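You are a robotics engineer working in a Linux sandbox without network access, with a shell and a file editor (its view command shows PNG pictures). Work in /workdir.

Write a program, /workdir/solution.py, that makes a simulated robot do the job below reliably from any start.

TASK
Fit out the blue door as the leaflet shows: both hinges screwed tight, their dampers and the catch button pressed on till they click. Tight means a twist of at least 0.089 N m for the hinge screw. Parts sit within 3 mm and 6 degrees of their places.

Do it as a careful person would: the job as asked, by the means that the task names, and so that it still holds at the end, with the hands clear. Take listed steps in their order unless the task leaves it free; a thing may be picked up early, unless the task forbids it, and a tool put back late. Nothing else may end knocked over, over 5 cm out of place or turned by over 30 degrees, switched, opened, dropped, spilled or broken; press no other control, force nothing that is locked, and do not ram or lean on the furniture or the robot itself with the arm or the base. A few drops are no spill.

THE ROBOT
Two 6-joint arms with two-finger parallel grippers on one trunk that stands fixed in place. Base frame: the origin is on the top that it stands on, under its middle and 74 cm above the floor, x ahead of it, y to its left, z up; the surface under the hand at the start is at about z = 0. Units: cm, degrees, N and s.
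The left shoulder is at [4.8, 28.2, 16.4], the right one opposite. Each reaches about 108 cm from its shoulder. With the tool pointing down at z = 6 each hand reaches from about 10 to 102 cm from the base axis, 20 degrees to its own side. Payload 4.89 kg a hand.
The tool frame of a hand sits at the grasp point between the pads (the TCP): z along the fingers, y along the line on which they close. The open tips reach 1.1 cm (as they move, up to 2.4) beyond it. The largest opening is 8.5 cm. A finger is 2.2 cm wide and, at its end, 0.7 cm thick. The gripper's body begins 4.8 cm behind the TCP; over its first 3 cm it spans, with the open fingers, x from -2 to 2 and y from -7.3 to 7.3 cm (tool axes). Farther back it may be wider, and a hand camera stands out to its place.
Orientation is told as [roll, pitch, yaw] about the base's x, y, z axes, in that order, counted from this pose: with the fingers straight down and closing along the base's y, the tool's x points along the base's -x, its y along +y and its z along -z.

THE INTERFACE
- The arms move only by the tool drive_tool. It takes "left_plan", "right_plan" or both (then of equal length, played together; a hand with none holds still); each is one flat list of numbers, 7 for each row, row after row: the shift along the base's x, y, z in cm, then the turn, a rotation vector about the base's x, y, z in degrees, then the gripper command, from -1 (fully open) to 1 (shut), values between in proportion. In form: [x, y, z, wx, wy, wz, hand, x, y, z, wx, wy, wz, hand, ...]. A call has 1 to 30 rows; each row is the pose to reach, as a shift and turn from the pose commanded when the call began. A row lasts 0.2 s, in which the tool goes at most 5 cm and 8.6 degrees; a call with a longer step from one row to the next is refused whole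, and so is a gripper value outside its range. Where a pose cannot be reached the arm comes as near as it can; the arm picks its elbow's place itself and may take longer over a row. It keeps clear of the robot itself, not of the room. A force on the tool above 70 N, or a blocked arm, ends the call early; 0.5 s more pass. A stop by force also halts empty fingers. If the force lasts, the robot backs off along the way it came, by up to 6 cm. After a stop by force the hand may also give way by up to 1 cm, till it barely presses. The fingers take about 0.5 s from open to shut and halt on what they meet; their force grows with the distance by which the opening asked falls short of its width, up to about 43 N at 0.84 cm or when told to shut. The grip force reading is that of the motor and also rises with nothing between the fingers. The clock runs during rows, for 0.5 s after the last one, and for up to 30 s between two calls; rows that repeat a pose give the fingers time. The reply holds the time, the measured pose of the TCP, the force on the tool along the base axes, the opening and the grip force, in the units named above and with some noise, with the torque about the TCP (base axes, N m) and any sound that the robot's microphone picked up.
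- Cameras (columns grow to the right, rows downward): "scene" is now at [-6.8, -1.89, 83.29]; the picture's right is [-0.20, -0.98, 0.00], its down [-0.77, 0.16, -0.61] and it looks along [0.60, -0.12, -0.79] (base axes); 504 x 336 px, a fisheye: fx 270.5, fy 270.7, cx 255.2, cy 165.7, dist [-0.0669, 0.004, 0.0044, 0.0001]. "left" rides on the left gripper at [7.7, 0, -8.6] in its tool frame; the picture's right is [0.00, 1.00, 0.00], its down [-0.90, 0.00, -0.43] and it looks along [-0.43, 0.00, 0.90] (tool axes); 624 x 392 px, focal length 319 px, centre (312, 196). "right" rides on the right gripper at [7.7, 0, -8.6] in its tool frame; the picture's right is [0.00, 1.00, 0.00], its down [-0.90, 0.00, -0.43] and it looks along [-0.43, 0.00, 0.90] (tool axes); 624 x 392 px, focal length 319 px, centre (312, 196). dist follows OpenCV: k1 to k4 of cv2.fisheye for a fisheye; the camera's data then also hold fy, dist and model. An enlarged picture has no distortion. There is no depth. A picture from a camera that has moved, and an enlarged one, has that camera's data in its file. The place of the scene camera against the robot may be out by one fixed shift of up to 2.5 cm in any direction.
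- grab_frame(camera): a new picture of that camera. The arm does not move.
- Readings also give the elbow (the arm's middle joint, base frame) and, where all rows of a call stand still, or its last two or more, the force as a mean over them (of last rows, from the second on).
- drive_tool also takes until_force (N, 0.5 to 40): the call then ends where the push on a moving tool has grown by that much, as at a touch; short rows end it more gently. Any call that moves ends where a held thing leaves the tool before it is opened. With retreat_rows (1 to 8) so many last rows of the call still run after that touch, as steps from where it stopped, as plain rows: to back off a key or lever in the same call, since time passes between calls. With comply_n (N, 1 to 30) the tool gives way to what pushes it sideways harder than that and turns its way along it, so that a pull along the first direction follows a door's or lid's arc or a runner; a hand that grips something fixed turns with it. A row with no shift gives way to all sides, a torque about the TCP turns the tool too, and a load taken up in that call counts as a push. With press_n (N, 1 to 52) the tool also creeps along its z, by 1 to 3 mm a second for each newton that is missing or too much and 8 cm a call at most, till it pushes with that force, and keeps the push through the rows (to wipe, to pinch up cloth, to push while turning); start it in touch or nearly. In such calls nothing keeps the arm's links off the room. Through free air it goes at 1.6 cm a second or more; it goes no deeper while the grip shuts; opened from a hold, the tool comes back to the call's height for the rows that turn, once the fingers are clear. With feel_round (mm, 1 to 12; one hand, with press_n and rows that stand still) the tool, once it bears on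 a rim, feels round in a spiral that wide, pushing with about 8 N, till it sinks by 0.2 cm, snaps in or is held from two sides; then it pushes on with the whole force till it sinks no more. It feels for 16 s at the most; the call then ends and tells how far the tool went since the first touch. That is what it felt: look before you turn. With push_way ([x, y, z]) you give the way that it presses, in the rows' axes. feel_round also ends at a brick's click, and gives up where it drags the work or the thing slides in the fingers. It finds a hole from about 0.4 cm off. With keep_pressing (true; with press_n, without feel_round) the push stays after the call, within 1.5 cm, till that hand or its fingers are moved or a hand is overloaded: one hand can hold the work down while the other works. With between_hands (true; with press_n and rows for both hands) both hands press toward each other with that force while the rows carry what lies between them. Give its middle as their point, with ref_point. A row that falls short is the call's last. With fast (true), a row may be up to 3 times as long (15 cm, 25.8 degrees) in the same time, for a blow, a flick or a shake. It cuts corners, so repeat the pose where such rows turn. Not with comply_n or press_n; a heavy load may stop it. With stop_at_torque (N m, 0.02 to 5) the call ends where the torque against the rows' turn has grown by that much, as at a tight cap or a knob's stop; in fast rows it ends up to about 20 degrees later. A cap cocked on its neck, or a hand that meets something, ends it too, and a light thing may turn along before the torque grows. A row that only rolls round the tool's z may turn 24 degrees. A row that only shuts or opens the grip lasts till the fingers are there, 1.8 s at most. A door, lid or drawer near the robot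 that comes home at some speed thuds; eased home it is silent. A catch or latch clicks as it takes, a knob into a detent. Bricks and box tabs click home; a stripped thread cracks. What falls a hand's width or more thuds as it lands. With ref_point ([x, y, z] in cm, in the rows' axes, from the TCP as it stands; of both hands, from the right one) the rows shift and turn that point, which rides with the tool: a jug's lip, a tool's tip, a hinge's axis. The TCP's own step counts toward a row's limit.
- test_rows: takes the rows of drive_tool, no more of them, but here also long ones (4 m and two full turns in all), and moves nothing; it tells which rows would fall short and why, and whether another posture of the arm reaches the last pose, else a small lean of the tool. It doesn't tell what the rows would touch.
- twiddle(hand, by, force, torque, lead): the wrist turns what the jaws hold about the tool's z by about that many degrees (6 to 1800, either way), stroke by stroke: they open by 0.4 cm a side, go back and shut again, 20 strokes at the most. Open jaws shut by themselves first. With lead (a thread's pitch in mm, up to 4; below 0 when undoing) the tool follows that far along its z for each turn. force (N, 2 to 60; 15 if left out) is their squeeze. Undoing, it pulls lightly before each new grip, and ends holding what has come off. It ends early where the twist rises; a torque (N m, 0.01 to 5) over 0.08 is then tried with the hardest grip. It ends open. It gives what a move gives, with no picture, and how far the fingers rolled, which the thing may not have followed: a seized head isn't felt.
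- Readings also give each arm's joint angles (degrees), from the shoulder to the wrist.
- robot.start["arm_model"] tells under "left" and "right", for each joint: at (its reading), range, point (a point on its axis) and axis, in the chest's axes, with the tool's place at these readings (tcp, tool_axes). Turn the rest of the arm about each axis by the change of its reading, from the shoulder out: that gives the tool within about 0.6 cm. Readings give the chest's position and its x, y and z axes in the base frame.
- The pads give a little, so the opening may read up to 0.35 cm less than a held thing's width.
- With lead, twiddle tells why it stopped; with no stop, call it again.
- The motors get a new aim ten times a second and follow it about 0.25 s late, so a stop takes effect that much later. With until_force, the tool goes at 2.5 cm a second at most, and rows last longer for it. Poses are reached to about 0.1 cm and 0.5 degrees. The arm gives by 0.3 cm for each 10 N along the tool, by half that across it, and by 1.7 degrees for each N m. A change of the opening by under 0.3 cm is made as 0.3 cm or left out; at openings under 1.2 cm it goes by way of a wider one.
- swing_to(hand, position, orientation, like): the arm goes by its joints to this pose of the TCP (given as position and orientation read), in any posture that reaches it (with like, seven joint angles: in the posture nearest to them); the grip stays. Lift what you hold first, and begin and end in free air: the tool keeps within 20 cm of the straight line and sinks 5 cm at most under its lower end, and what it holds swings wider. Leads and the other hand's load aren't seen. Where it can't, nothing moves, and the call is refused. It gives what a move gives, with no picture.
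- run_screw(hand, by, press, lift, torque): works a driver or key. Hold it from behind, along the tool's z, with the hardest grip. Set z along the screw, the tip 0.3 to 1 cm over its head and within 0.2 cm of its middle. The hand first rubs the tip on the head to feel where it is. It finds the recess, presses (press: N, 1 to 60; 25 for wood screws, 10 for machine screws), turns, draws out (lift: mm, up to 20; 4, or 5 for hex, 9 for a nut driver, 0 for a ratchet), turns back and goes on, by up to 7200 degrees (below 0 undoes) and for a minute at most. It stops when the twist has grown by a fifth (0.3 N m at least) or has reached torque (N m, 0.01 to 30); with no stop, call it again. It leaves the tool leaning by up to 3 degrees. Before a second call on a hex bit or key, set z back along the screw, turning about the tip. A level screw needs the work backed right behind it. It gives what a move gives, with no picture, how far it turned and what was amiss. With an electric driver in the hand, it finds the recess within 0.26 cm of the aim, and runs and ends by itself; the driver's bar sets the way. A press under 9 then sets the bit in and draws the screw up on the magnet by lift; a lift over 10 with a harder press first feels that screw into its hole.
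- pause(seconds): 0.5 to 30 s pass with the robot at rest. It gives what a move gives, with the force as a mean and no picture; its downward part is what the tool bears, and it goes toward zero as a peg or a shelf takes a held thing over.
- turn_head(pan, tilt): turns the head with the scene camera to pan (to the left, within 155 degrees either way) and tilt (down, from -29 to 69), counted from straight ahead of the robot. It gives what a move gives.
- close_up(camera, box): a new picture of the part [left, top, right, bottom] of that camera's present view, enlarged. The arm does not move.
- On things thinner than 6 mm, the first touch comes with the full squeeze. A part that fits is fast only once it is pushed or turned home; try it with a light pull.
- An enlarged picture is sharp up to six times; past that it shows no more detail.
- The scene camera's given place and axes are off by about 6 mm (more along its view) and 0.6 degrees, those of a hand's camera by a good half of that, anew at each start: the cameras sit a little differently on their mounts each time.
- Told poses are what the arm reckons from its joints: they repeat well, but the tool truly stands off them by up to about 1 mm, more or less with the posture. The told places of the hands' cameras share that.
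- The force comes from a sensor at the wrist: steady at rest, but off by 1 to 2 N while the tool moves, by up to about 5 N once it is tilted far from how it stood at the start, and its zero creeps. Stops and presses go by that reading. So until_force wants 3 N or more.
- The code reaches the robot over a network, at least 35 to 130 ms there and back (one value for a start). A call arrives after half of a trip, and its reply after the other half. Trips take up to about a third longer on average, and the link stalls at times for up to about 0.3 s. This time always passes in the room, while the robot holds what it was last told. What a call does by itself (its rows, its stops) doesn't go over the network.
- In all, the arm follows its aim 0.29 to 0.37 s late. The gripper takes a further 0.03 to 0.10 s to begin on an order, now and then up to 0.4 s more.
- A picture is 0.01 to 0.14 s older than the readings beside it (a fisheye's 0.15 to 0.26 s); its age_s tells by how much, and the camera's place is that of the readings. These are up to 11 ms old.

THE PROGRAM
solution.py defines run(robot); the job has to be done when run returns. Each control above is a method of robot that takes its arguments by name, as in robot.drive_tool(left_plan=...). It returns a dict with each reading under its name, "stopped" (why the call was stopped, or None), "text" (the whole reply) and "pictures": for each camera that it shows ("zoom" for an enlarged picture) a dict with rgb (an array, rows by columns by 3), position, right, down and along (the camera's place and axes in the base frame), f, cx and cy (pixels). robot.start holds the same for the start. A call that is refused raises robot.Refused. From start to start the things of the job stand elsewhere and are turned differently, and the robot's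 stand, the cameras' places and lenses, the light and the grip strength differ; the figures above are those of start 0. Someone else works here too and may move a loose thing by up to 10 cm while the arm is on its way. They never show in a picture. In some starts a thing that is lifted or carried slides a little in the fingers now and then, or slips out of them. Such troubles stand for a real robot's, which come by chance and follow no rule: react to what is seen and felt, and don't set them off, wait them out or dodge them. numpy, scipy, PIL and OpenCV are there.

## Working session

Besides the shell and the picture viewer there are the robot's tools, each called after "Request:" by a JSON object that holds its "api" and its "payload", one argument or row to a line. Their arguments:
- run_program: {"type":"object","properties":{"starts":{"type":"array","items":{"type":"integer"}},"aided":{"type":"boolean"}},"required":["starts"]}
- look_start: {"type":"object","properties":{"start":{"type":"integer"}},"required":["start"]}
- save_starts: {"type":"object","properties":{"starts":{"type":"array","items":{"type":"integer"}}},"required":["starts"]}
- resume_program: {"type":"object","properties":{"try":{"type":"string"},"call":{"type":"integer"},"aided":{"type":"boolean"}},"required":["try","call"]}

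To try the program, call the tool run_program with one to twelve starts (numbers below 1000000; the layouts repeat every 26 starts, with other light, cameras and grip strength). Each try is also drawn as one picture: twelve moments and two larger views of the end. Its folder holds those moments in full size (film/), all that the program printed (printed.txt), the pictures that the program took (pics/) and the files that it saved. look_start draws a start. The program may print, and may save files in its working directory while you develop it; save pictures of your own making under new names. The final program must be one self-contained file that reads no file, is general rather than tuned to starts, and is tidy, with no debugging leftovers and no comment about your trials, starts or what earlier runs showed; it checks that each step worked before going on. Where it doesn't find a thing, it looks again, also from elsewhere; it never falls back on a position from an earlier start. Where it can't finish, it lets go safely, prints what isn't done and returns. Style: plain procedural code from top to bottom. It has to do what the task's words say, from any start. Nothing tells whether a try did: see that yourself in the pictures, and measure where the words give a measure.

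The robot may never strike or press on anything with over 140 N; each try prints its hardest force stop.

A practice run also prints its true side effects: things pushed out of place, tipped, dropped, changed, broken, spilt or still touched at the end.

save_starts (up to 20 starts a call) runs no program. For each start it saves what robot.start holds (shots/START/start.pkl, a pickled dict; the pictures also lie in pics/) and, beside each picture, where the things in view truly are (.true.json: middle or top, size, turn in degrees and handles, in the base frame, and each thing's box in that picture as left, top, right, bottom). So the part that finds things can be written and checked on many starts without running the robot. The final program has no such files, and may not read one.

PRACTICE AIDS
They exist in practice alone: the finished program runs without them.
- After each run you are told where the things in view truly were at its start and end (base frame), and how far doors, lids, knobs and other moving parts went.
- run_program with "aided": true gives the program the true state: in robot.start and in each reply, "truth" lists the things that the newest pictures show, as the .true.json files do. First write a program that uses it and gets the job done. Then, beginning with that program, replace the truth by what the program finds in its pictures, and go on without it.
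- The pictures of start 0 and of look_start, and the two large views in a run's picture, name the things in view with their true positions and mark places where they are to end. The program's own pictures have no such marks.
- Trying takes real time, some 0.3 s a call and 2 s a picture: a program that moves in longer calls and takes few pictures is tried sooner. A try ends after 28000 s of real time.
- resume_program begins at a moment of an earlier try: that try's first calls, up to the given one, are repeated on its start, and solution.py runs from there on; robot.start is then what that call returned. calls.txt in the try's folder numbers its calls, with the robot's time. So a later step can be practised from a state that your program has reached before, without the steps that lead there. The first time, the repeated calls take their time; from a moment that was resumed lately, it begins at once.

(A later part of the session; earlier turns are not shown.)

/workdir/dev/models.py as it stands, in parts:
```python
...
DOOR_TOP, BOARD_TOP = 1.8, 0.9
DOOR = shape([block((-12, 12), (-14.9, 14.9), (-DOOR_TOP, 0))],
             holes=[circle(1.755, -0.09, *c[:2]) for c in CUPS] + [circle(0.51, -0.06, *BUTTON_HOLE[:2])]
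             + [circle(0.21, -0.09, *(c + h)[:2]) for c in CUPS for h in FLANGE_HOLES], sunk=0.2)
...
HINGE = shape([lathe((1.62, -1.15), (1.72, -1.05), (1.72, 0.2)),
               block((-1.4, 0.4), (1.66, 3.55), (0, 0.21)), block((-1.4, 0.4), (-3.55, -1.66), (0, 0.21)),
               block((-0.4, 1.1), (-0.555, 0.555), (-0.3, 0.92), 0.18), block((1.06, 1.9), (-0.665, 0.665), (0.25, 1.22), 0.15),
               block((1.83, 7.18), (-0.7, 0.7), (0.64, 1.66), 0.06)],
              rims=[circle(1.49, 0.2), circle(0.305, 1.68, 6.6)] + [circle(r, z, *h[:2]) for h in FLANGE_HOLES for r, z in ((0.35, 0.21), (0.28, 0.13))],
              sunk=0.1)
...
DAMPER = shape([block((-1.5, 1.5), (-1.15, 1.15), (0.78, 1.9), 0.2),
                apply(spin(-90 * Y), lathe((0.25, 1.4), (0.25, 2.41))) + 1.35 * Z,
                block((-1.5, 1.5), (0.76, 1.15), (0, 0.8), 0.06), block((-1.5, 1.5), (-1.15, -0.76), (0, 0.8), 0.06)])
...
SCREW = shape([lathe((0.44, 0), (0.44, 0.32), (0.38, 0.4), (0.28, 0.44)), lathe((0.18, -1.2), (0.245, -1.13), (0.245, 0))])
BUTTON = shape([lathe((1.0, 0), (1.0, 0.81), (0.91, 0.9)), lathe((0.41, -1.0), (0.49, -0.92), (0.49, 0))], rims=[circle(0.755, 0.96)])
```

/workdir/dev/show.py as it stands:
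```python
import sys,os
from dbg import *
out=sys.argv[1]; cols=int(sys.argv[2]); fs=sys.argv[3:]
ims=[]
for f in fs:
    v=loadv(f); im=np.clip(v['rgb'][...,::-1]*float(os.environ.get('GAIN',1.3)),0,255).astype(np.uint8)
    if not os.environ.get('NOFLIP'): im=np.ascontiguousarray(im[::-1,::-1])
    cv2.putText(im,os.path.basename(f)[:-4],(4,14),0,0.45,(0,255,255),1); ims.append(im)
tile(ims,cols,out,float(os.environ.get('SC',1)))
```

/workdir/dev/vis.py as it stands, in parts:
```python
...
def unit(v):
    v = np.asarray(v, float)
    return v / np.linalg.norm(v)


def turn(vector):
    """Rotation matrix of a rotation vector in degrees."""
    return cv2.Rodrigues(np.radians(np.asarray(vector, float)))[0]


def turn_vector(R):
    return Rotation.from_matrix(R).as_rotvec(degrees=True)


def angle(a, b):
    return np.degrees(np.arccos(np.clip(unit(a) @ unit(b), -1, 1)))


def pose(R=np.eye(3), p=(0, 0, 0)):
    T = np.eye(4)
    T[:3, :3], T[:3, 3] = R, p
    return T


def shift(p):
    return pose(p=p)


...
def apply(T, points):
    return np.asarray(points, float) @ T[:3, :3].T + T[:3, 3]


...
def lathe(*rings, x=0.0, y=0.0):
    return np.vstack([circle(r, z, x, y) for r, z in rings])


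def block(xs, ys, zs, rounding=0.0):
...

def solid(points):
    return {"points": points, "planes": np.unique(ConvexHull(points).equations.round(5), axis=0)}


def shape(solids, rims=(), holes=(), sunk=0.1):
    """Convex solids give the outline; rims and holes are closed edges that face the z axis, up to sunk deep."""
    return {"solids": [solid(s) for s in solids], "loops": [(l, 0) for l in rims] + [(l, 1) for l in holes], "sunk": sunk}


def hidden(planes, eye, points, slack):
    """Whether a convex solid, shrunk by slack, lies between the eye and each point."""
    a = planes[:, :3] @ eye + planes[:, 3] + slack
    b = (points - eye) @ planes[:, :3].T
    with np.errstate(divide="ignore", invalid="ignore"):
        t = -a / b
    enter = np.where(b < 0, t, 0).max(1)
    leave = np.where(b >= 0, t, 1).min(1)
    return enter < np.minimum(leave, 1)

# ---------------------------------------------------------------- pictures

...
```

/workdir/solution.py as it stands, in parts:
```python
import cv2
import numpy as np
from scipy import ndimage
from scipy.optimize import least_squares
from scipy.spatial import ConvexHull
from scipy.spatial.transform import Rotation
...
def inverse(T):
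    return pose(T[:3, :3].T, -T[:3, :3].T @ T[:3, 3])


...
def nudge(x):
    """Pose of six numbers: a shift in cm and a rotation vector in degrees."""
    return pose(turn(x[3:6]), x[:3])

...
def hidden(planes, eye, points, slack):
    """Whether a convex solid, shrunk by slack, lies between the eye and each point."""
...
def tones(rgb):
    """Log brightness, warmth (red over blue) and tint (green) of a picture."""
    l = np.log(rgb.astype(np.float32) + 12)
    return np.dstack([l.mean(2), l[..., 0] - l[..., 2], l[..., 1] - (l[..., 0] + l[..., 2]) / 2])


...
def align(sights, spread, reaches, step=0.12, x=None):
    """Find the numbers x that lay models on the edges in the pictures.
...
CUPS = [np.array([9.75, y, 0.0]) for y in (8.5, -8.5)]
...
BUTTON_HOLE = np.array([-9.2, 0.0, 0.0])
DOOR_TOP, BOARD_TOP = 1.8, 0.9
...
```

View /tmp/a.png

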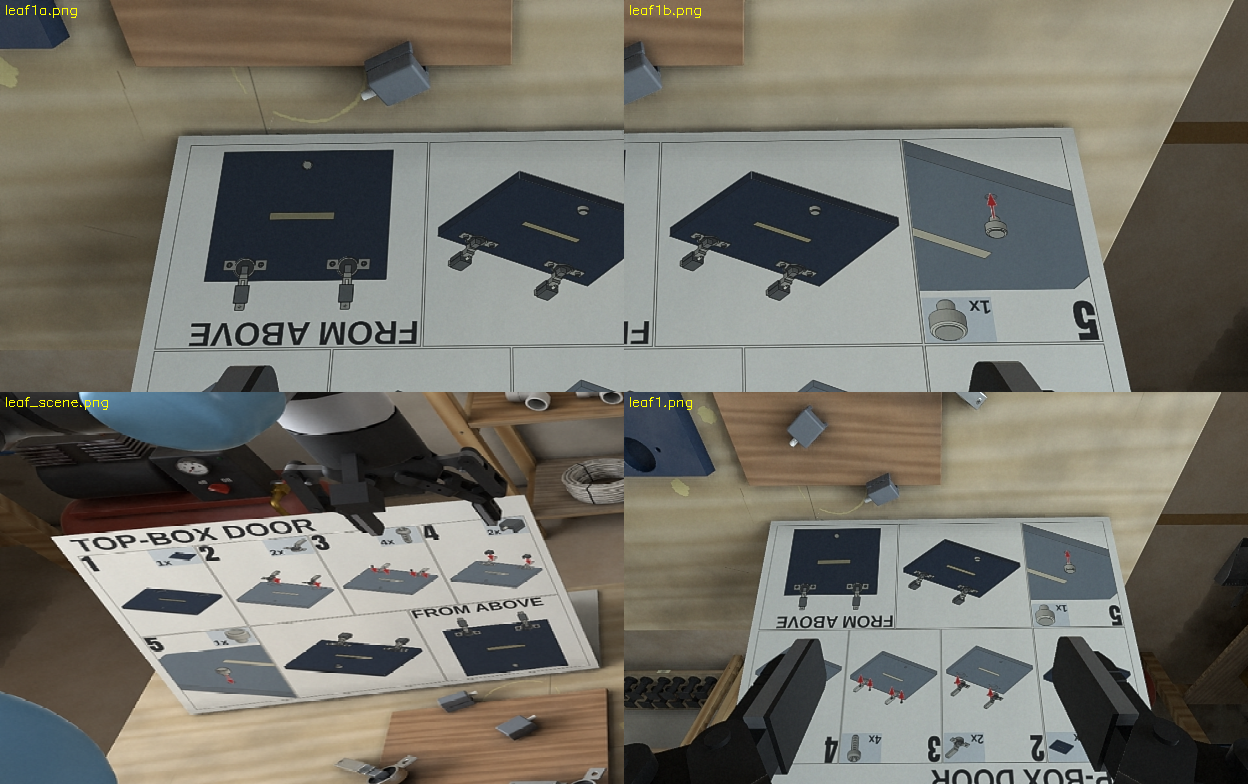

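```bash
mkdir -p /workdir/src && cd /workdir/src && cp ../dev/vis.py 1vis.py && python - <<'EOF'
s=open('1vis.py').read()
s=s.replace('''def solid(points):
    return {"points": points, "planes": np.unique(ConvexHull(points).equations.round(5), axis=0)}
''','''def solid(points):
    return {"points": points, "planes": np.unique(ConvexHull(points).equations.round(5), axis=0)}


def placed(body, T, shrink=0.0):
    """A solid moved by T, with its faces drawn in by shrink."""
    normals = body["planes"][:, :3] @ T[:3, :3].T
    return {"points": apply(T, body["points"]), "planes": np.c_[normals, body["planes"][:, 3] - normals @ T[:3, 3] + shrink]}


def skin(points, spacing):
    """Points all over the faces of a convex solid, its corners included."""
    hull = ConvexHull(points)
    cloud = [points[hull.vertices]]
    for a, b, c in points[hull.simplices]:
        n = int(max(np.linalg.norm([a - b, b - c, c - a], axis=1)) * 2 / spacing) + 1
        cloud.append([a + (b - a) * i / n + (c - a) * j / n for i in range(n + 1) for j in range(n + 1 - i)])
    cloud = np.vstack(cloud)
    return cloud[np.unique((cloud / spacing).round(), axis=0, return_index=True)[1]]
''')
open('1vis.py','w').write(s)
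EOF
cp ../dev/models.py 2models.py; cat >> 2models.py <<'EOF'

# The boards, the driver and the leaflet have their frames on the table. The leaflet's foot runs along y, and it leans toward +x.
BOARD = block((-13.5, 13.5), (-11, 11), (0, BOARD_TOP))
HINGE_BOARD = shape([BOARD] + [lathe((2.15, BOARD_TOP), (2.15, 2.1), x=-7.2, y=y) for y in (5, -5)])
SCREW_BOARD = shape([BOARD, block((7.9, 10.1), (-6.3, 6.3), (BOARD_TOP, 1.5)), lathe((1.1, BOARD_TOP), (1.1, 2.0), x=1.5, y=5.5)])
DRIVER = shape([block((-1.8, 1.8), (-0.5, 4.75), (0, 3.3)), block((-0.5, 0.5), (-4.75, -0.5), (0, 2.2))])
LEAFLET = shape([np.array([[x, y, z] for x, z in ((0, 0), (0, 0.3), (19.3, 26.5), (19.3, 0)) for y in (-21, 21)], float)])
SHAPES = {"door": DOOR, "hinge board": HINGE_BOARD, "screw board": SCREW_BOARD, "driver": DRIVER, "leaflet": LEAFLET,
          "hinge": HINGE, "screw": SCREW, "damper": DAMPER, "button": BUTTON}
EOF
cat > 3arm.py <<'EOF'

# ---------------------------------------------------------------- the hands

DOWN = np.diag([-1.0, 1.0, -1.0])
WIDEST = 8.5
OTHER = {"left": "right", "right": "left"}
SIDE = {"left": 1, "right": -1}
HIGH = 35.0

# A finger, counted from the middle of its pad's front edge, and the rest of the hand in the tool frame.
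PAD = block((-1.1, 1.1), (0, 0.75), (-3.75, 0))
KNUCKLE = np.vstack([block((-0.75, 0.75), (0.7, 1.4), (-3.75, -0.6)), block((-1.4, 1.4), (0.2, 3.2), (-5.8, -4.2))])
LINKS = np.vstack([block((-1.9, 1.9), (0, 3.4), (-6, -5.5)), block((-1.9, 1.9), (0, 5.7), (-10, -8.6))])
BODY = [lathe((4.3, -6.3), (4.3, -18)), block((4, 10.3), (-2.2, 2.2), (-12, -7.2)), block((-6.3, -4), (-2.2, 2.2), (-12, -7.3))]
FINGER_SKIN = np.vstack([skin(block((-1.1, 1.1), (0, 0.75), (-1.5, 0)), 0.3), skin(PAD, 0.6), skin(KNUCKLE, 0.5), skin(LINKS, 1.5)])
BODY_SKIN = np.vstack([skin(b, 2.0) for b in BODY])

state = {}


def call(name, **arguments):
    reply = getattr(state["robot"], name)(**arguments)
    if "left_position" in reply:
        state["reply"] = reply
        state["clicks"] += any(line.startswith("heard") and ("snap" in line or "click" in line) for line in reply["text"].split("\n"))
    return reply


def reading(hand, name):
    return np.array(state["reply"][f"{hand}_{name}"], float)


def tool(hand):
    R = Rotation.from_euler("xyz", reading(hand, "orientation"), degrees=True).as_matrix()
    return pose(R @ DOWN, reading(hand, "position") + state["offset"][hand])


def tip_length(opening):
    """How far the fingertips reach beyond the tool point."""
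    return np.sqrt(5.749 ** 2 - (opening / 2 - 0.57) ** 2) - 3.3


def both_fingers(points, opening):
    finger = points + [0, opening / 2, tip_length(opening)]
    return [finger, finger * [1, -1, 1]]


def hand_cloud(opening):
    return np.vstack(both_fingers(FINGER_SKIN, opening) + [BODY_SKIN])


def facing(yaw, pitch=0.0):
    """The hand pointing down, turned about the vertical; pitch lifts the camera's side."""
    return turn(yaw * Z) @ turn(pitch * Y) @ DOWN


def swing(a, b):
    """The shortest turn that takes direction a to b, as a rotation vector."""
    axis = np.cross(a, b)
    return axis * angle(a, b) / np.linalg.norm(axis) if np.linalg.norm(axis) > 1e-9 else angle(a, b) * Y


def lean_and_twist(R):
    """Split an orientation into a twist about the vertical and a lean that follows it."""
    lean = swing(-Z, R[:, 2])
    return lean, turn_vector(turn(-lean) @ R @ DOWN)[2]

# ---------------------------------------------------------------- room to move

def add_thing(kind, T, **facts):
    state["things"].append({"kind": kind, "pose": T, "shape": SHAPES.get(kind), **facts})
    return state["things"][-1]


def forget(thing):
    state["things"] = [t for t in state["things"] if t is not thing]


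def obstacles(skip=None, shrink=0.0):
    return [placed(s, t["pose"], shrink) for t in state["things"] if t is not skip for s in t["shape"]["solids"]]


def clearance(clouds, solids, enough=2.0):
    """The least gap between each cloud of points and the solids or the table. Heights are well known, so they count threefold."""
    gaps = np.minimum(3 * clouds[..., 2].min(1), enough)
    low, high = clouds.min((0, 1)) - enough, clouds.max((0, 1)) + enough
    for body in solids:
        a, b = body["points"].min(0), body["points"].max(0)
        if (a > high).any() or (b < low).any():
            continue
        margin = np.array([enough, enough, enough / 3])
        which, index = np.nonzero(((clouds > a - margin) & (clouds < b + margin)).all(2))
        planes = body["planes"] / np.linalg.norm(body["planes"][:, :3] * [1, 1, 1 / 3], axis=1, keepdims=True)
        np.minimum.at(gaps, which, (clouds[which, index] @ planes[:, :3].T + planes[:, 3]).max(1))
    return gaps


def clouds_at(poses, cloud):
    poses = np.array(poses)
    return cloud @ poses[:, :3, :3].transpose(0, 2, 1) + poses[:, None, :3, 3]


def arm_pose(hand, joints):
    """Pose of the tool at these joint angles, with each joint's point and axis."""
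    model = state["robot"].start["arm_model"][hand]
    T = shift(state["robot"].start["chest position"])
    points, axes = [], []
    for i in (0, 1, 3, 4, 5, 6):
        point, axis = np.array(model["point"][i]), unit(model["axis"][i])
        points.append(apply(T, point))
        axes.append(T[:3, :3] @ axis)
        R = turn(axis * (joints[i] - model["at"][i]))
        T = T @ pose(R, point - R @ point)
    return T @ pose(np.array(model["tool_axes"]).T, model["tcp"]), np.array(points), np.array(axes)


def solve_joints(hand, T, joints):
    """Joint angles near the given ones that put the tool at T; None if there are none."""
    joints = joints.copy()
    for _ in range(20):
        now, points, axes = arm_pose(hand, joints)
        error = np.r_[T[:3, 3] - now[:3, 3], 20 * cv2.Rodrigues(T[:3, :3] @ now[:3, :3].T)[0][:, 0]]
        if np.linalg.norm(error) < 0.2:
            return joints
        J = np.c_[np.cross(axes, now[:3, 3] - points), 20 * axes].T
        step = np.degrees(np.linalg.solve(J.T @ J + np.eye(6), J.T @ error))
        joints[[0, 1, 3, 4, 5, 6]] += step / max(1, np.abs(step).max() / 20)
    return None


def along(*corners):
    return np.vstack([np.linspace(a, b, 6) for a, b in zip(corners, corners[1:])])


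def arm_lines(hand, joints):
    """Points along the base and upper arm, the forearm, the wrist and the hand."""
    T, (base, shoulder, elbow, first, second, _), _ = arm_pose(hand, joints)
    return (along(base * [1, 1, 0], base, shoulder, elbow + shoulder - base), along(elbow, first),
            along(first, second, apply(T, -24.2 * Z), apply(T, -8 * Z)), apply(T, [[0, 0, 2], [7.7, 0, -9.5]]))


def apart(a, b):
    return np.linalg.norm(a[:, None] - b[None], axis=2).min()


def posture_is_clear(hand, joints, tall, other_arm):
    """Whether the joints are in range and the links keep off the robot, the table and the tall solids."""
    limits = np.array(state["robot"].start["arm_model"][hand]["range"])
    if (joints < limits[:, 0] + [2, 2, 0, 12, 2, 2, 3]).any() or (joints > limits[:, 1] - [2, 2, 0, 2, 2, 2, 3]).any():
        return False
    trunk, forearm, wrist, ends = arm_lines(hand, joints)
    links = np.vstack([forearm, wrist[:12]])
    return (apart(trunk, wrist) > 14.6 and apart(trunk, ends) > 12.4 and apart(other_arm, np.vstack([links, wrist, ends])) > 17
            and links[:, 2].min() > 11 and all((links @ s["planes"][:, :3].T + s["planes"][:, 3]).max(1).min() > 9 for s in tall))


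def line(A, B, long_way=False, pace=1.0):
    """Poses from A to B, a row apart."""
    (lean_a, twist_a), (lean_b, twist_b) = lean_and_twist(A[:3, :3]), lean_and_twist(B[:3, :3])
    twist = (twist_b - twist_a + 180) % 360 - 180
    twist -= 360 * np.sign(twist) * long_way
    n = int(max(np.linalg.norm(B[:3, 3] - A[:3, 3]) / 4, (np.linalg.norm(lean_b - lean_a) + abs(twist)) / 8) / pace) + 1
    return [pose(turn(lean_a + s * (lean_b - lean_a)) @ turn((twist_a + s * twist) * Z) @ DOWN, A[:3, 3] + s * (B[:3, 3] - A[:3, 3]))
            for s in np.arange(1, n + 1) / n]


def follow(hand, poses, joints, check_all=True):
    """The joint angles after these poses, or None if the arm cannot take them."""
    tall = [s for s in obstacles() if s["points"][:, 2].max() > 8]
    other = OTHER[hand]
    other_arm = np.vstack(arm_lines(other, state["parked joints"].get(other, reading(other, "joint angles"))))
    for i in range((len(poses) - 1) % 3, len(poses), 3):
        joints = solve_joints(hand, poses[i], joints)
        if joints is None or ((check_all or i == len(poses) - 1) and not posture_is_clear(hand, joints, tall, other_arm)):
            return None
    return joints


def posture_at(hand, T):
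    """Joint angles that reach T, with the wrist wound whichever way fits; None if T is out of reach."""
    start = state["robot"].start
    joints = np.array(start[f"{hand}_joint angles"], float)
    A = arm_pose(hand, joints)[0]
    for long_way in (False, True):
        found = follow(hand, line(A, T, long_way, 2.0), joints, False)
        if found is not None:
            return found
    return None


def raised(T, height):
    return shift(max(height - T[2, 3], 0) * Z) @ T


def route(hand, T):
    """Poses that take the hand up, across and down to T clear of everything; None if there are none."""
    A, joints = state["aim"][hand], reading(hand, "joint angles")
    load = state["load"].get(hand)
    cloud = hand_cloud(state["opening"][hand])
    if load:
        cloud = np.vstack([cloud] + [apply(load["held"], s["points"]) for s in load["shape"]["solids"]])
    solids = obstacles()
    ends = posture_at(hand, T)
    if ends is None or clearance(clouds_at([T], cloud), solids)[0] < 0:
        return None
    twist = (lean_and_twist(T[:3, :3])[1] - lean_and_twist(A[:3, :3])[1] + 180) % 360 - 180
    long_way = abs(ends[6] - joints[6] - twist * SIDE[hand] * state["winding"][hand]) > 180
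    for detour in (False, True):
        for height in (0, 6, 8, 11, 15, 22, HIGH):
            up, over = raised(A, height), raised(T, height)
            across = line(up, over, long_way)
            if detour:
                first, last = (pose(E[:3, :3], [42, 12 * SIDE[hand], E[2, 3]]) for E in (up, over))
                across = line(up, first) + line(first, last, long_way) + line(last, over)
            if clearance(clouds_at([up] + across, cloud) - 0.5 * Z, solids).min() < 1.5:
                continue
            poses = (line(A, up, pace=0.5) + [up] if up[2, 3] > A[2, 3] else []) + across
            poses += [over] + line(over, T, pace=0.5) if over[2, 3] > T[2, 3] else []
            if follow(hand, poses, joints) is not None:
                return poses
    return None

# ---------------------------------------------------------------- moving

def rows(start, poses, openings):
    plan = []
    for T, opening in zip(poses, np.broadcast_to(openings, len(poses))):
        plan += [*(T[:3, 3] - start[:3, 3]), *turn_vector(T[:3, :3] @ start[:3, :3].T), 1 - 2 * opening / WIDEST]
    return [float(v) for v in plan]


def play(hand, poses, openings=None, **options):
    """Drive through the poses. Rows count from the pose last commanded, which a stop or a push leaves unknown."""
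    openings = state["opening"][hand] if openings is None else openings
    reply = call("drive_tool", **{hand + "_plan": rows(state["aim"][hand], poses, openings)}, **options)
    state["aim"][hand] = tool(hand) if reply["stopped"] or "press_n" in options else poses[-1]
    state["opening"][hand] = float(np.ravel(openings)[-1])
    return reply


def difference(A, B):
    """How far two poses are apart, in cm and in degrees."""
    return np.linalg.norm(A[:3, 3] - B[:3, 3]), np.linalg.norm(turn_vector(A[:3, :3] @ B[:3, :3].T))


def drive(hand, poses, within=0.15):
    """Play the poses in calls of a length that is allowed, and correct what is left over. Tells whether the tool got there."""
    T = poses[-1]
    for part in np.array_split(np.array(poses + [T]), len(poses) // 20 + 1):
        if play(hand, part)["stopped"]:
            return False
    for _ in range(2):
        far, askew = difference(tool(hand), T)
        if far < within and askew < 0.6:
            break
        state["aim"][hand] = tool(hand)
        if far > 1.5 or askew > 4:
            return False
        play(hand, [T] * 2)
    far, askew = difference(tool(hand), T)
    return far < 0.3 and askew < 1.5


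def move(hand, T, within=0.15):
    return drive(hand, line(state["aim"][hand], T, pace=0.5), within)


def set_fingers(hand, opening):
    play(hand, [state["aim"][hand]] * 3, opening)
    return float(reading(hand, "width"))


def rest_pose(hand):
    return pose(facing(0), [36, 52 * SIDE[hand], HIGH + 2])


def park(hand):
    """Take a hand out of the other's way."""
    if difference(state["aim"][hand], rest_pose(hand))[0] < 2:
        return True
    for _ in range(3):
        poses = route(hand, rest_pose(hand))
        if poses and drive(hand, poses, 1.0):
            return True
        move(hand, shift([0, 0, 4]) @ state["aim"][hand])
    return False


def travel(hand, T, within=0.15):
    """Go to T by a clear route, with the other hand out of the way. Tells whether the tool got there."""
    park(OTHER[hand])
    poses = route(hand, T)
    return poses is not None and drive(hand, poses, within)
EOF
```

```text
(no output)
```

```bash
cd /workdir/src && python - <<'EOF'
s=open('3arm.py').read()
a=s.index('def posture_is_clear'); b=s.index('def line(')
s=s[:a]+'''def posture_is_clear(hand, joints, tall):
    """Whether the joints are in range and the links keep off the robot, the table and the tall solids."""
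    limits = np.array(state["robot"].start["arm_model"][hand]["range"])
    if (joints < limits[:, 0] + [2, 2, 0, 12, 2, 2, 3]).any() or (joints > limits[:, 1] - [2, 2, 0, 2, 2, 2, 3]).any():
        return False
    trunk, forearm, wrist, ends = arm_lines(hand, joints)
    links = np.vstack([forearm, wrist[:12]])
    return (apart(trunk, wrist) > 14.6 and apart(trunk, ends) > 12.4 and links[:, 2].min() > 11
            and apart(state["resting"][OTHER[hand]], np.vstack([forearm, wrist, ends])) > 17
            and all((links @ s["planes"][:, :3].T + s["planes"][:, 3]).max(1).min() > 9 for s in tall))


'''+s[b:]
a=s.index('def follow('); b=s.index('def raised(')
s=s[:a]+'''def follow(hand, poses, check_all=True):
    """Whether the arm can take these poses, one after the other, from where it stands."""
    tall = [placed(s, t["pose"]) for t in state["things"] if t["kind"] == "leaflet" for s in t["shape"]["solids"]]
    joints = reading(hand, "joint angles")
    for i in range((len(poses) - 1) % 3, len(poses), 3):
        joints = solve_joints(hand, poses[i], joints)
        if joints is None or ((check_all or i == len(poses) - 1) and not posture_is_clear(hand, joints, tall)):
            return False
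    return True


def windings(hand, T):
    """The ways round, short (False) or long (True), by which the wrist reaches T."""
    return (long_way for long_way in (False, True) if follow(hand, line(state["aim"][hand], T, long_way, 2.0), False))


def reaches(hand, T):
    return next(windings(hand, T), None) is not None


'''+s[b:]
a=s.index('def route('); b=s.index('# ---------------------------------------------------------------- moving')
s=s[:a]+'''def route(hand, T):
    """Poses that take the hand up, across and down to T clear of everything; None if there are none."""
    A, load, solids = state["aim"][hand], state["load"][hand], obstacles()
    cloud = hand_cloud(state["opening"][hand])
    if load:
        cloud = np.vstack([cloud] + [apply(load["held"], s["points"]) for s in load["shape"]["solids"]])
    if clearance(clouds_at([T], cloud), solids)[0] < 0:
        return None
    for long_way in windings(hand, T):
        for detour, height in itertools.product((False, True), (0, 6, 8, 11, 15, 22, HIGH)):
            up, over = raised(A, height), raised(T, height)
            across = line(up, over, long_way)
            if detour:
                first, last = (pose(E[:3, :3], [40, 10 * SIDE[hand], E[2, 3]]) for E in (up, over))
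                across = line(up, first) + line(first, last, long_way) + line(last, over)
            if clearance(clouds_at([up] + across, cloud) - 0.5 * Z, solids).min() < 1.5:
                continue
            poses = (line(A, up, pace=0.5) + [up] if up[2, 3] > A[2, 3] else []) + across
            poses += [over] + line(over, T, pace=0.5) if over[2, 3] > T[2, 3] else []
            if follow(hand, poses):
                return poses
    return None

'''+s[b:]
s=s.replace("np.array(poses + [T]), len(poses) // 20 + 1)","np.array(poses + [T, T]), (len(poses) + 1) // 20 + 1)")
open('3arm.py','w').write(s)
s=open('1vis.py').read().replace("import cv2\n","import itertools\n\nimport cv2\n",1).replace("from scipy.optimize import least_squares\n","")
open('1vis.py','w').write(s)
EOF
cat > 4look.py <<'EOF'

# ---------------------------------------------------------------- looking

MOUNT = pose(np.array([[0, 1, 0], [-0.9027, 0, -0.4303], [-0.4303, 0, 0.9027]]).T, [7.67, 0, -8.62])


def snap(hand, point, radius):
    """An enlarged picture from a hand's camera that shows radius cm around a point."""
    lens, camera = state["robot"].start["pictures"][hand], tool(hand) @ state["mount"][hand]
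    size = np.array(lens["rgb"].shape[1::-1])
    seen = apply(inverse(camera), point)
    half = size / size[1] * np.clip(lens["f"] * radius / seen[2], size[1] / 12, size[1] / 2)
    middle = np.clip(seen[:2] / seen[2] * lens["f"] + [lens["cx"], lens["cy"]], half, size - half)
    picture = call("close_up", camera=hand, box=[int(round(b)) for b in (*(middle - half), *(middle + half))])["pictures"]["zoom"]
    view = {"hand": hand, "tool": tool(hand), "opening": float(reading(hand, "width")), "camera": camera, "f": picture["f"],
            "centre": np.array([picture["cx"], picture["cy"]]) - 0.5, "tones": tones(picture["rgb"]), "slopes": {}}
    record(view, picture["rgb"])  # DEV
    return view


def slant(azimuth, tilt):
    """The line of sight of a camera that stands toward azimuth, so many degrees off the vertical."""
    return turn(azimuth * Z) @ turn(tilt * Y) @ -Z


def look(hand, point, radius, ray, distance, yaw=None):
    """A picture of a point along a ray, past the fingers; None if the hand cannot get there."""
    yaw = lean_and_twist(state["aim"][hand][:3, :3])[1] if yaw is None else yaw
    for twist in yaw + np.array([0, 45, -45, 90, -90, 135, -135, 180]):
        R = facing(twist, 11.4 - np.degrees(np.arctan2(ray @ turn(twist * Z) @ X, -ray[2])))
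        if travel(hand, pose(R, point - distance * ray - R @ state["mount"][hand][:3, 3]), 0.3):
            return snap(hand, point, radius)
    return None


def look_round(hand, point, radius, count=3, first=90):
    """Pictures of a point from several sides, avoiding those from which a fixed thing hides it."""
    distance = max(20, 4.2 * radius)
    walls = [placed(s, t["pose"]) for t in state["things"] if t["kind"] in ("door", "driver", "leaflet") for s in t["shape"]["solids"]]
    views = []
    for side in first + np.arange(count) * 360 / count:
        for aside, tilt in ((0, 26), (30, 26), (-30, 26), (0, 16), (55, 26), (-55, 26), (0, 6)):
            ray = slant(side + aside, tilt)
            if any(hidden(s["planes"], point - distance * ray, point[None], 0.05)[0] for s in walls):
                continue
            view = look(hand, point, radius, ray, distance)
            if view:
                views.append(view)
                break
    return views


def overview(aside=0.0, yaw=0.0):
    """Pictures of the whole table from high above."""
    views = []
    for hand, side in SIDE.items():
        for x, y in ((25, 42), (40, 42), (55, 42), (55, 14), (40, 14), (25, 14)):
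            views.append(look(hand, np.array([x + aside, (y + aside) * side, 0]), 15, -Z, 46, yaw))
    return [v for v in views if v]


def calibrate(hand, door, is_first):
    """Learn how a camera sits on its hand from pictures of the door's holes, and bring both hands to one frame."""
    side, views = SIDE[hand], []
    near, far = CUPS[::side]
    for spot, yaw, azimuth, tilt, distance in ((near, 0, 0, 0, 20), (near, -85, 95, 16, 17), (near, -140, 40, 18, 17), (far, -85, 60, 5, 20),
                                               (far, 0, 180, 30, 18), (far, 85, 265, 25, 18), (near, 85, 200, 20, 17), (BUTTON_HOLE, 0, 0, 12, 20)):
        views.append(look(hand, apply(door["pose"], spot), 2.8, slant(azimuth * side, tilt), distance, yaw * side))
    views.append(look(hand, door["pose"][:3, 3], 20, -Z, 40, 0))
    views = [v for v in views if v]

    def place(x, view):
        return inverse(view["tool"] @ MOUNT @ nudge(x[6:])) @ door["pose"] @ nudge(x[:6])

    x, share = align([(DOOR, v, place) for v in views], [0.5, 0.5, 0.03, 0.01, 0.01, 1.5] + [0.5] * 6,
                     [1, 0.7, 0.5, 0.3, 0.2, 0.12, 0.08, 0.06], 0.06)
    print("cal", hand, len(views), x, share)  # DEV
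    seen = door["pose"] @ nudge(x[:6])
    if is_first:
        door["pose"] = pose(seen[:3, :3], [*seen[:2, 3], DOOR_TOP])
    state["mount"][hand] = MOUNT @ nudge(x[6:])
    state["offset"][hand] = door["pose"][:3, 3] - seen[:3, 3]
    state["aim"][hand] = shift(state["offset"][hand]) @ state["aim"][hand]


def wake(robot):
    """Set up the state and lift both hands above everything on the table."""
    state.update(robot=robot, reply=robot.start, things=[], clicks=0, aim={}, resting={})
    for name, value in (("opening", WIDEST), ("mount", MOUNT), ("offset", np.zeros(3)), ("load", None)):
        state[name] = dict.fromkeys(SIDE, value)
    for hand in SIDE:
        state["aim"][hand] = tool(hand)
        state["resting"][hand] = np.vstack(arm_lines(hand, solve_joints(hand, rest_pose(hand), reading(hand, "joint angles"))))
        move(hand, raised(tool(hand), HIGH + 2), 1.0)
EOF
cat > ../dev/hooks.py <<'EOF'

import pickle, time
np.set_printoptions(suppress=True, linewidth=200, precision=3)
def record(view, rgb):
    n = state["shots"] = state.get("shots", 0) + 1
    view["n"] = n
    d = {k: v for k, v in view.items() if k in ("hand", "tool", "opening", "camera", "f", "centre")}
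    d["tag"] = state.get("tag", "")
    d["jpg"] = cv2.imencode(".png", rgb[..., ::-1])[1]
    pickle.dump(d, open("v%03d_%s.pkl" % (n, d["tag"]), "wb"))
def tag(t): state["tag"] = t
EOF
cat > ../dev/c1.py <<'EOF'

def run(robot):
    wake(robot); tag('over')
    seen={}
    views=overview(); print(len(views),state['reply']['clock'])
    ALL=TRUTH[np.argmin([np.linalg.norm(np.array([t['centre'] for t in a if 'door' in t['name']][0])-[t['centre'] for t in robot.start['truth'] if 'door' in t['name']][0])+min(np.linalg.norm(np.array([t['centre'] for t in a if 'leaflet' in t['name']][0])-t['centre']) for t in robot.start['truth'] if 'leaflet' in t['name']) for a in TRUTH])]
    for t in ALL:
        T=pose(turn((t['yaw']+90)*Z),[*t['centre'][:2],0]); n=t['name']
        if 'door' in n: door=add_thing('door',shift([0.3,-.3,1.8])@T)
        if 'leaflet' in n: add_thing('leaflet',T@shift([-9.65,0,0]))
        if 'board' in n: add_thing(n.split()[0]+' board',T)
        if 'driver' in n: add_thing('driver',shift([0,0,.9])@T)
    rng=np.random.default_rng(0)
    for i,h in enumerate(('right','left')):
        tag('cal'+h); calibrate(h,door,i==0)
    print(state['reply']['clock'],state['offset'])
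    parts=[t for t in ALL if t['name'].split()[-1] in ('hinge','screw','damper','button')]
    for t in parts: add_thing(None,shift(t['centre']),shape=shape([block((-2,2),(-2,2),(0,2.2 if 'concealed' in t['name'] else 1))]))
    for i,t in sorted(enumerate(parts),key=lambda t:-t[1]['centre'][1]):
        k=t['name'].split()[-1]; tag('%s%d'%(k,i))
        P=np.array(t['centre'])+rng.normal(0,.2,3)
        vs=look_round('left' if P[1]>door['pose'][1,3] else 'right',P,{'hinge':6,'screw':1.8,'damper':3,'button':2.2}[k])
        if len(vs)<3: print('few views',t,len(vs))
    pickle.dump({'mount':state['mount'],'offset':state['offset'],'door':door['pose'],'truth':ALL,'parts':parts},open('info.pkl','wb'))
    print(state['reply']['clock'],time.process_time())
EOF
cd /workdir; python - <<'EOF'
import json
T=[[{k:t[k] for k in('name','centre','yaw','tilt')} for t in json.load(open(f'data/{s}/seen.json'))] for s in range(26,52)]
print([len(t) for t in T])
open('dev/truthall.py','w').write('\nTRUTH='+repr(T)+'\n')
EOF
cat src/[1-4]*.py dev/hooks.py dev/truthall.py dev/c1.py > solution.py
```

```text
[14, 14, 14, 14, 14, 14, 14, 14, 14, 17, 14, 14, 14, 14, 14, 14, 14, 14, 14, 14, 14, 14, 14, 14, 14, 14]
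```

Request:
{"api": "run_program", "payload": {
  "starts": [8],
  "aided": true
}}

```text
start 8: the program ran to its end; ended at 182 s after 122 calls; force stops 0; side effects: none; picture: runs/036_start8/film.png
truly, at the start (base frame, cm): top-box door middle [36.0, 0.0, 0.9], turned -90.0 degrees; concealed hinge middle [19.4, 35.2, 1.2], turned 112.0 degrees; concealed hinge middle [30.5, 22.0, 1.9], turned 126.0 degrees; soft-close damper middle [48.9, 18.1, 1.4], turned -77.0 degrees; soft-close damper middle [41.7, 19.6, 1.9], turned -65.0 degrees; hinge parts board middle [35.8, 29.7, 1.1], turned -93.0 degrees; hinge leaflet middle [63.1, 43.7, 13.3], turned -90.0 degrees; screw parts board middle [36.0, -29.5, 1.0], turned -90.0 degrees
truly, at the end (base frame, cm): top-box door middle [36.0, 0.0, 0.9], turned -90.0 degrees; concealed hinge middle [30.5, 22.0, 1.9], turned 126.0 degrees; hinge screw middle [35.2, -23.7, 1.2], turned 58.0 degrees; hinge screw middle [37.4, -27.7, 1.2], turned 64.0 degrees; hinge screw middle [38.4, -37.8, 1.2], turned -4.0 degrees; soft-close damper middle [48.9, 18.1, 1.4], turned -77.0 degrees; soft-close damper middle [41.7, 19.6, 1.9], turned -65.0 degrees; screw parts board middle [36.0, -29.5, 1.0], turned -90.0 degrees; stubby screwdriver middle [30.0, -31.0, 2.6], turned -90.0 degrees; hinge leaflet middle [63.1, 43.7, 13.3], turned -90.0 degrees; hinge parts board middle [35.8, 29.7, 1.1], turned -93.0 degrees
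12 38.4
cal right 9 [-0.316  0.275 -0.028  0.016 -0.001 -0.011  0.189  0.08   0.177 -0.159 -0.119  0.065] 0.5672505415172601
cal left 9 [ 0.012  0.021  0.008 -0.    -0.006 -0.008 -0.059 -0.054 -0.152 -0.38   0.035 -0.13 ] 0.5761680588341306
104.7 {'left': array([-0.012, -0.021, -0.008]), 'right': array([0.   , 0.   , 0.028])}
182.3 3.144574786
```

```bash
cd /workdir/dev
ls ../runs/036_start8 | head -70 | tr '\n' ' '; SC=0.5 GAIN=1 python show.py /tmp/a.png 4 ../runs/036_start8/v*over*.pkl ../runs/036_start8/v*hinge*.pkl ../runs/036_start8/v*damper*.pkl  ../runs/036_start8/v*button*.pkl
```

```text
calls.txt film film.png info.pkl pics printed.txt solution.py v001_over.pkl v002_over.pkl v003_over.pkl v004_over.pkl v005_over.pkl v006_over.pkl v007_over.pkl v008_over.pkl v009_over.pkl v010_over.pkl v011_over.pkl v012_over.pkl v013_calright.pkl v014_calright.pkl v015_calright.pkl v016_calright.pkl v017_calright.pkl v018_calright.pkl v019_calright.pkl v020_calright.pkl v021_calright.pkl v022_calleft.pkl v023_calleft.pkl v024_calleft.pkl v025_calleft.pkl v026_calleft.pkl v027_calleft.pkl v028_calleft.pkl v029_calleft.pkl v030_calleft.pkl v031_hinge0.pkl v032_hinge0.pkl v033_hinge0.pkl v034_hinge1.pkl v035_hinge1.pkl v036_hinge1.pkl v037_damper3.pkl v038_damper3.pkl v039_damper3.pkl v040_damper2.pkl v041_damper2.pkl v042_damper2.pkl v043_button8.pkl v044_button8.pkl v045_button8.pkl v046_screw4.pkl v047_screw4.pkl v048_screw4.pkl v049_screw5.pkl v050_screw5.pkl v051_screw5.pkl v052_screw6.pkl v053_screw6.pkl v054_screw6.pkl v055_screw7.pkl v056_screw7.pkl v057_screw7.pkl 
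```

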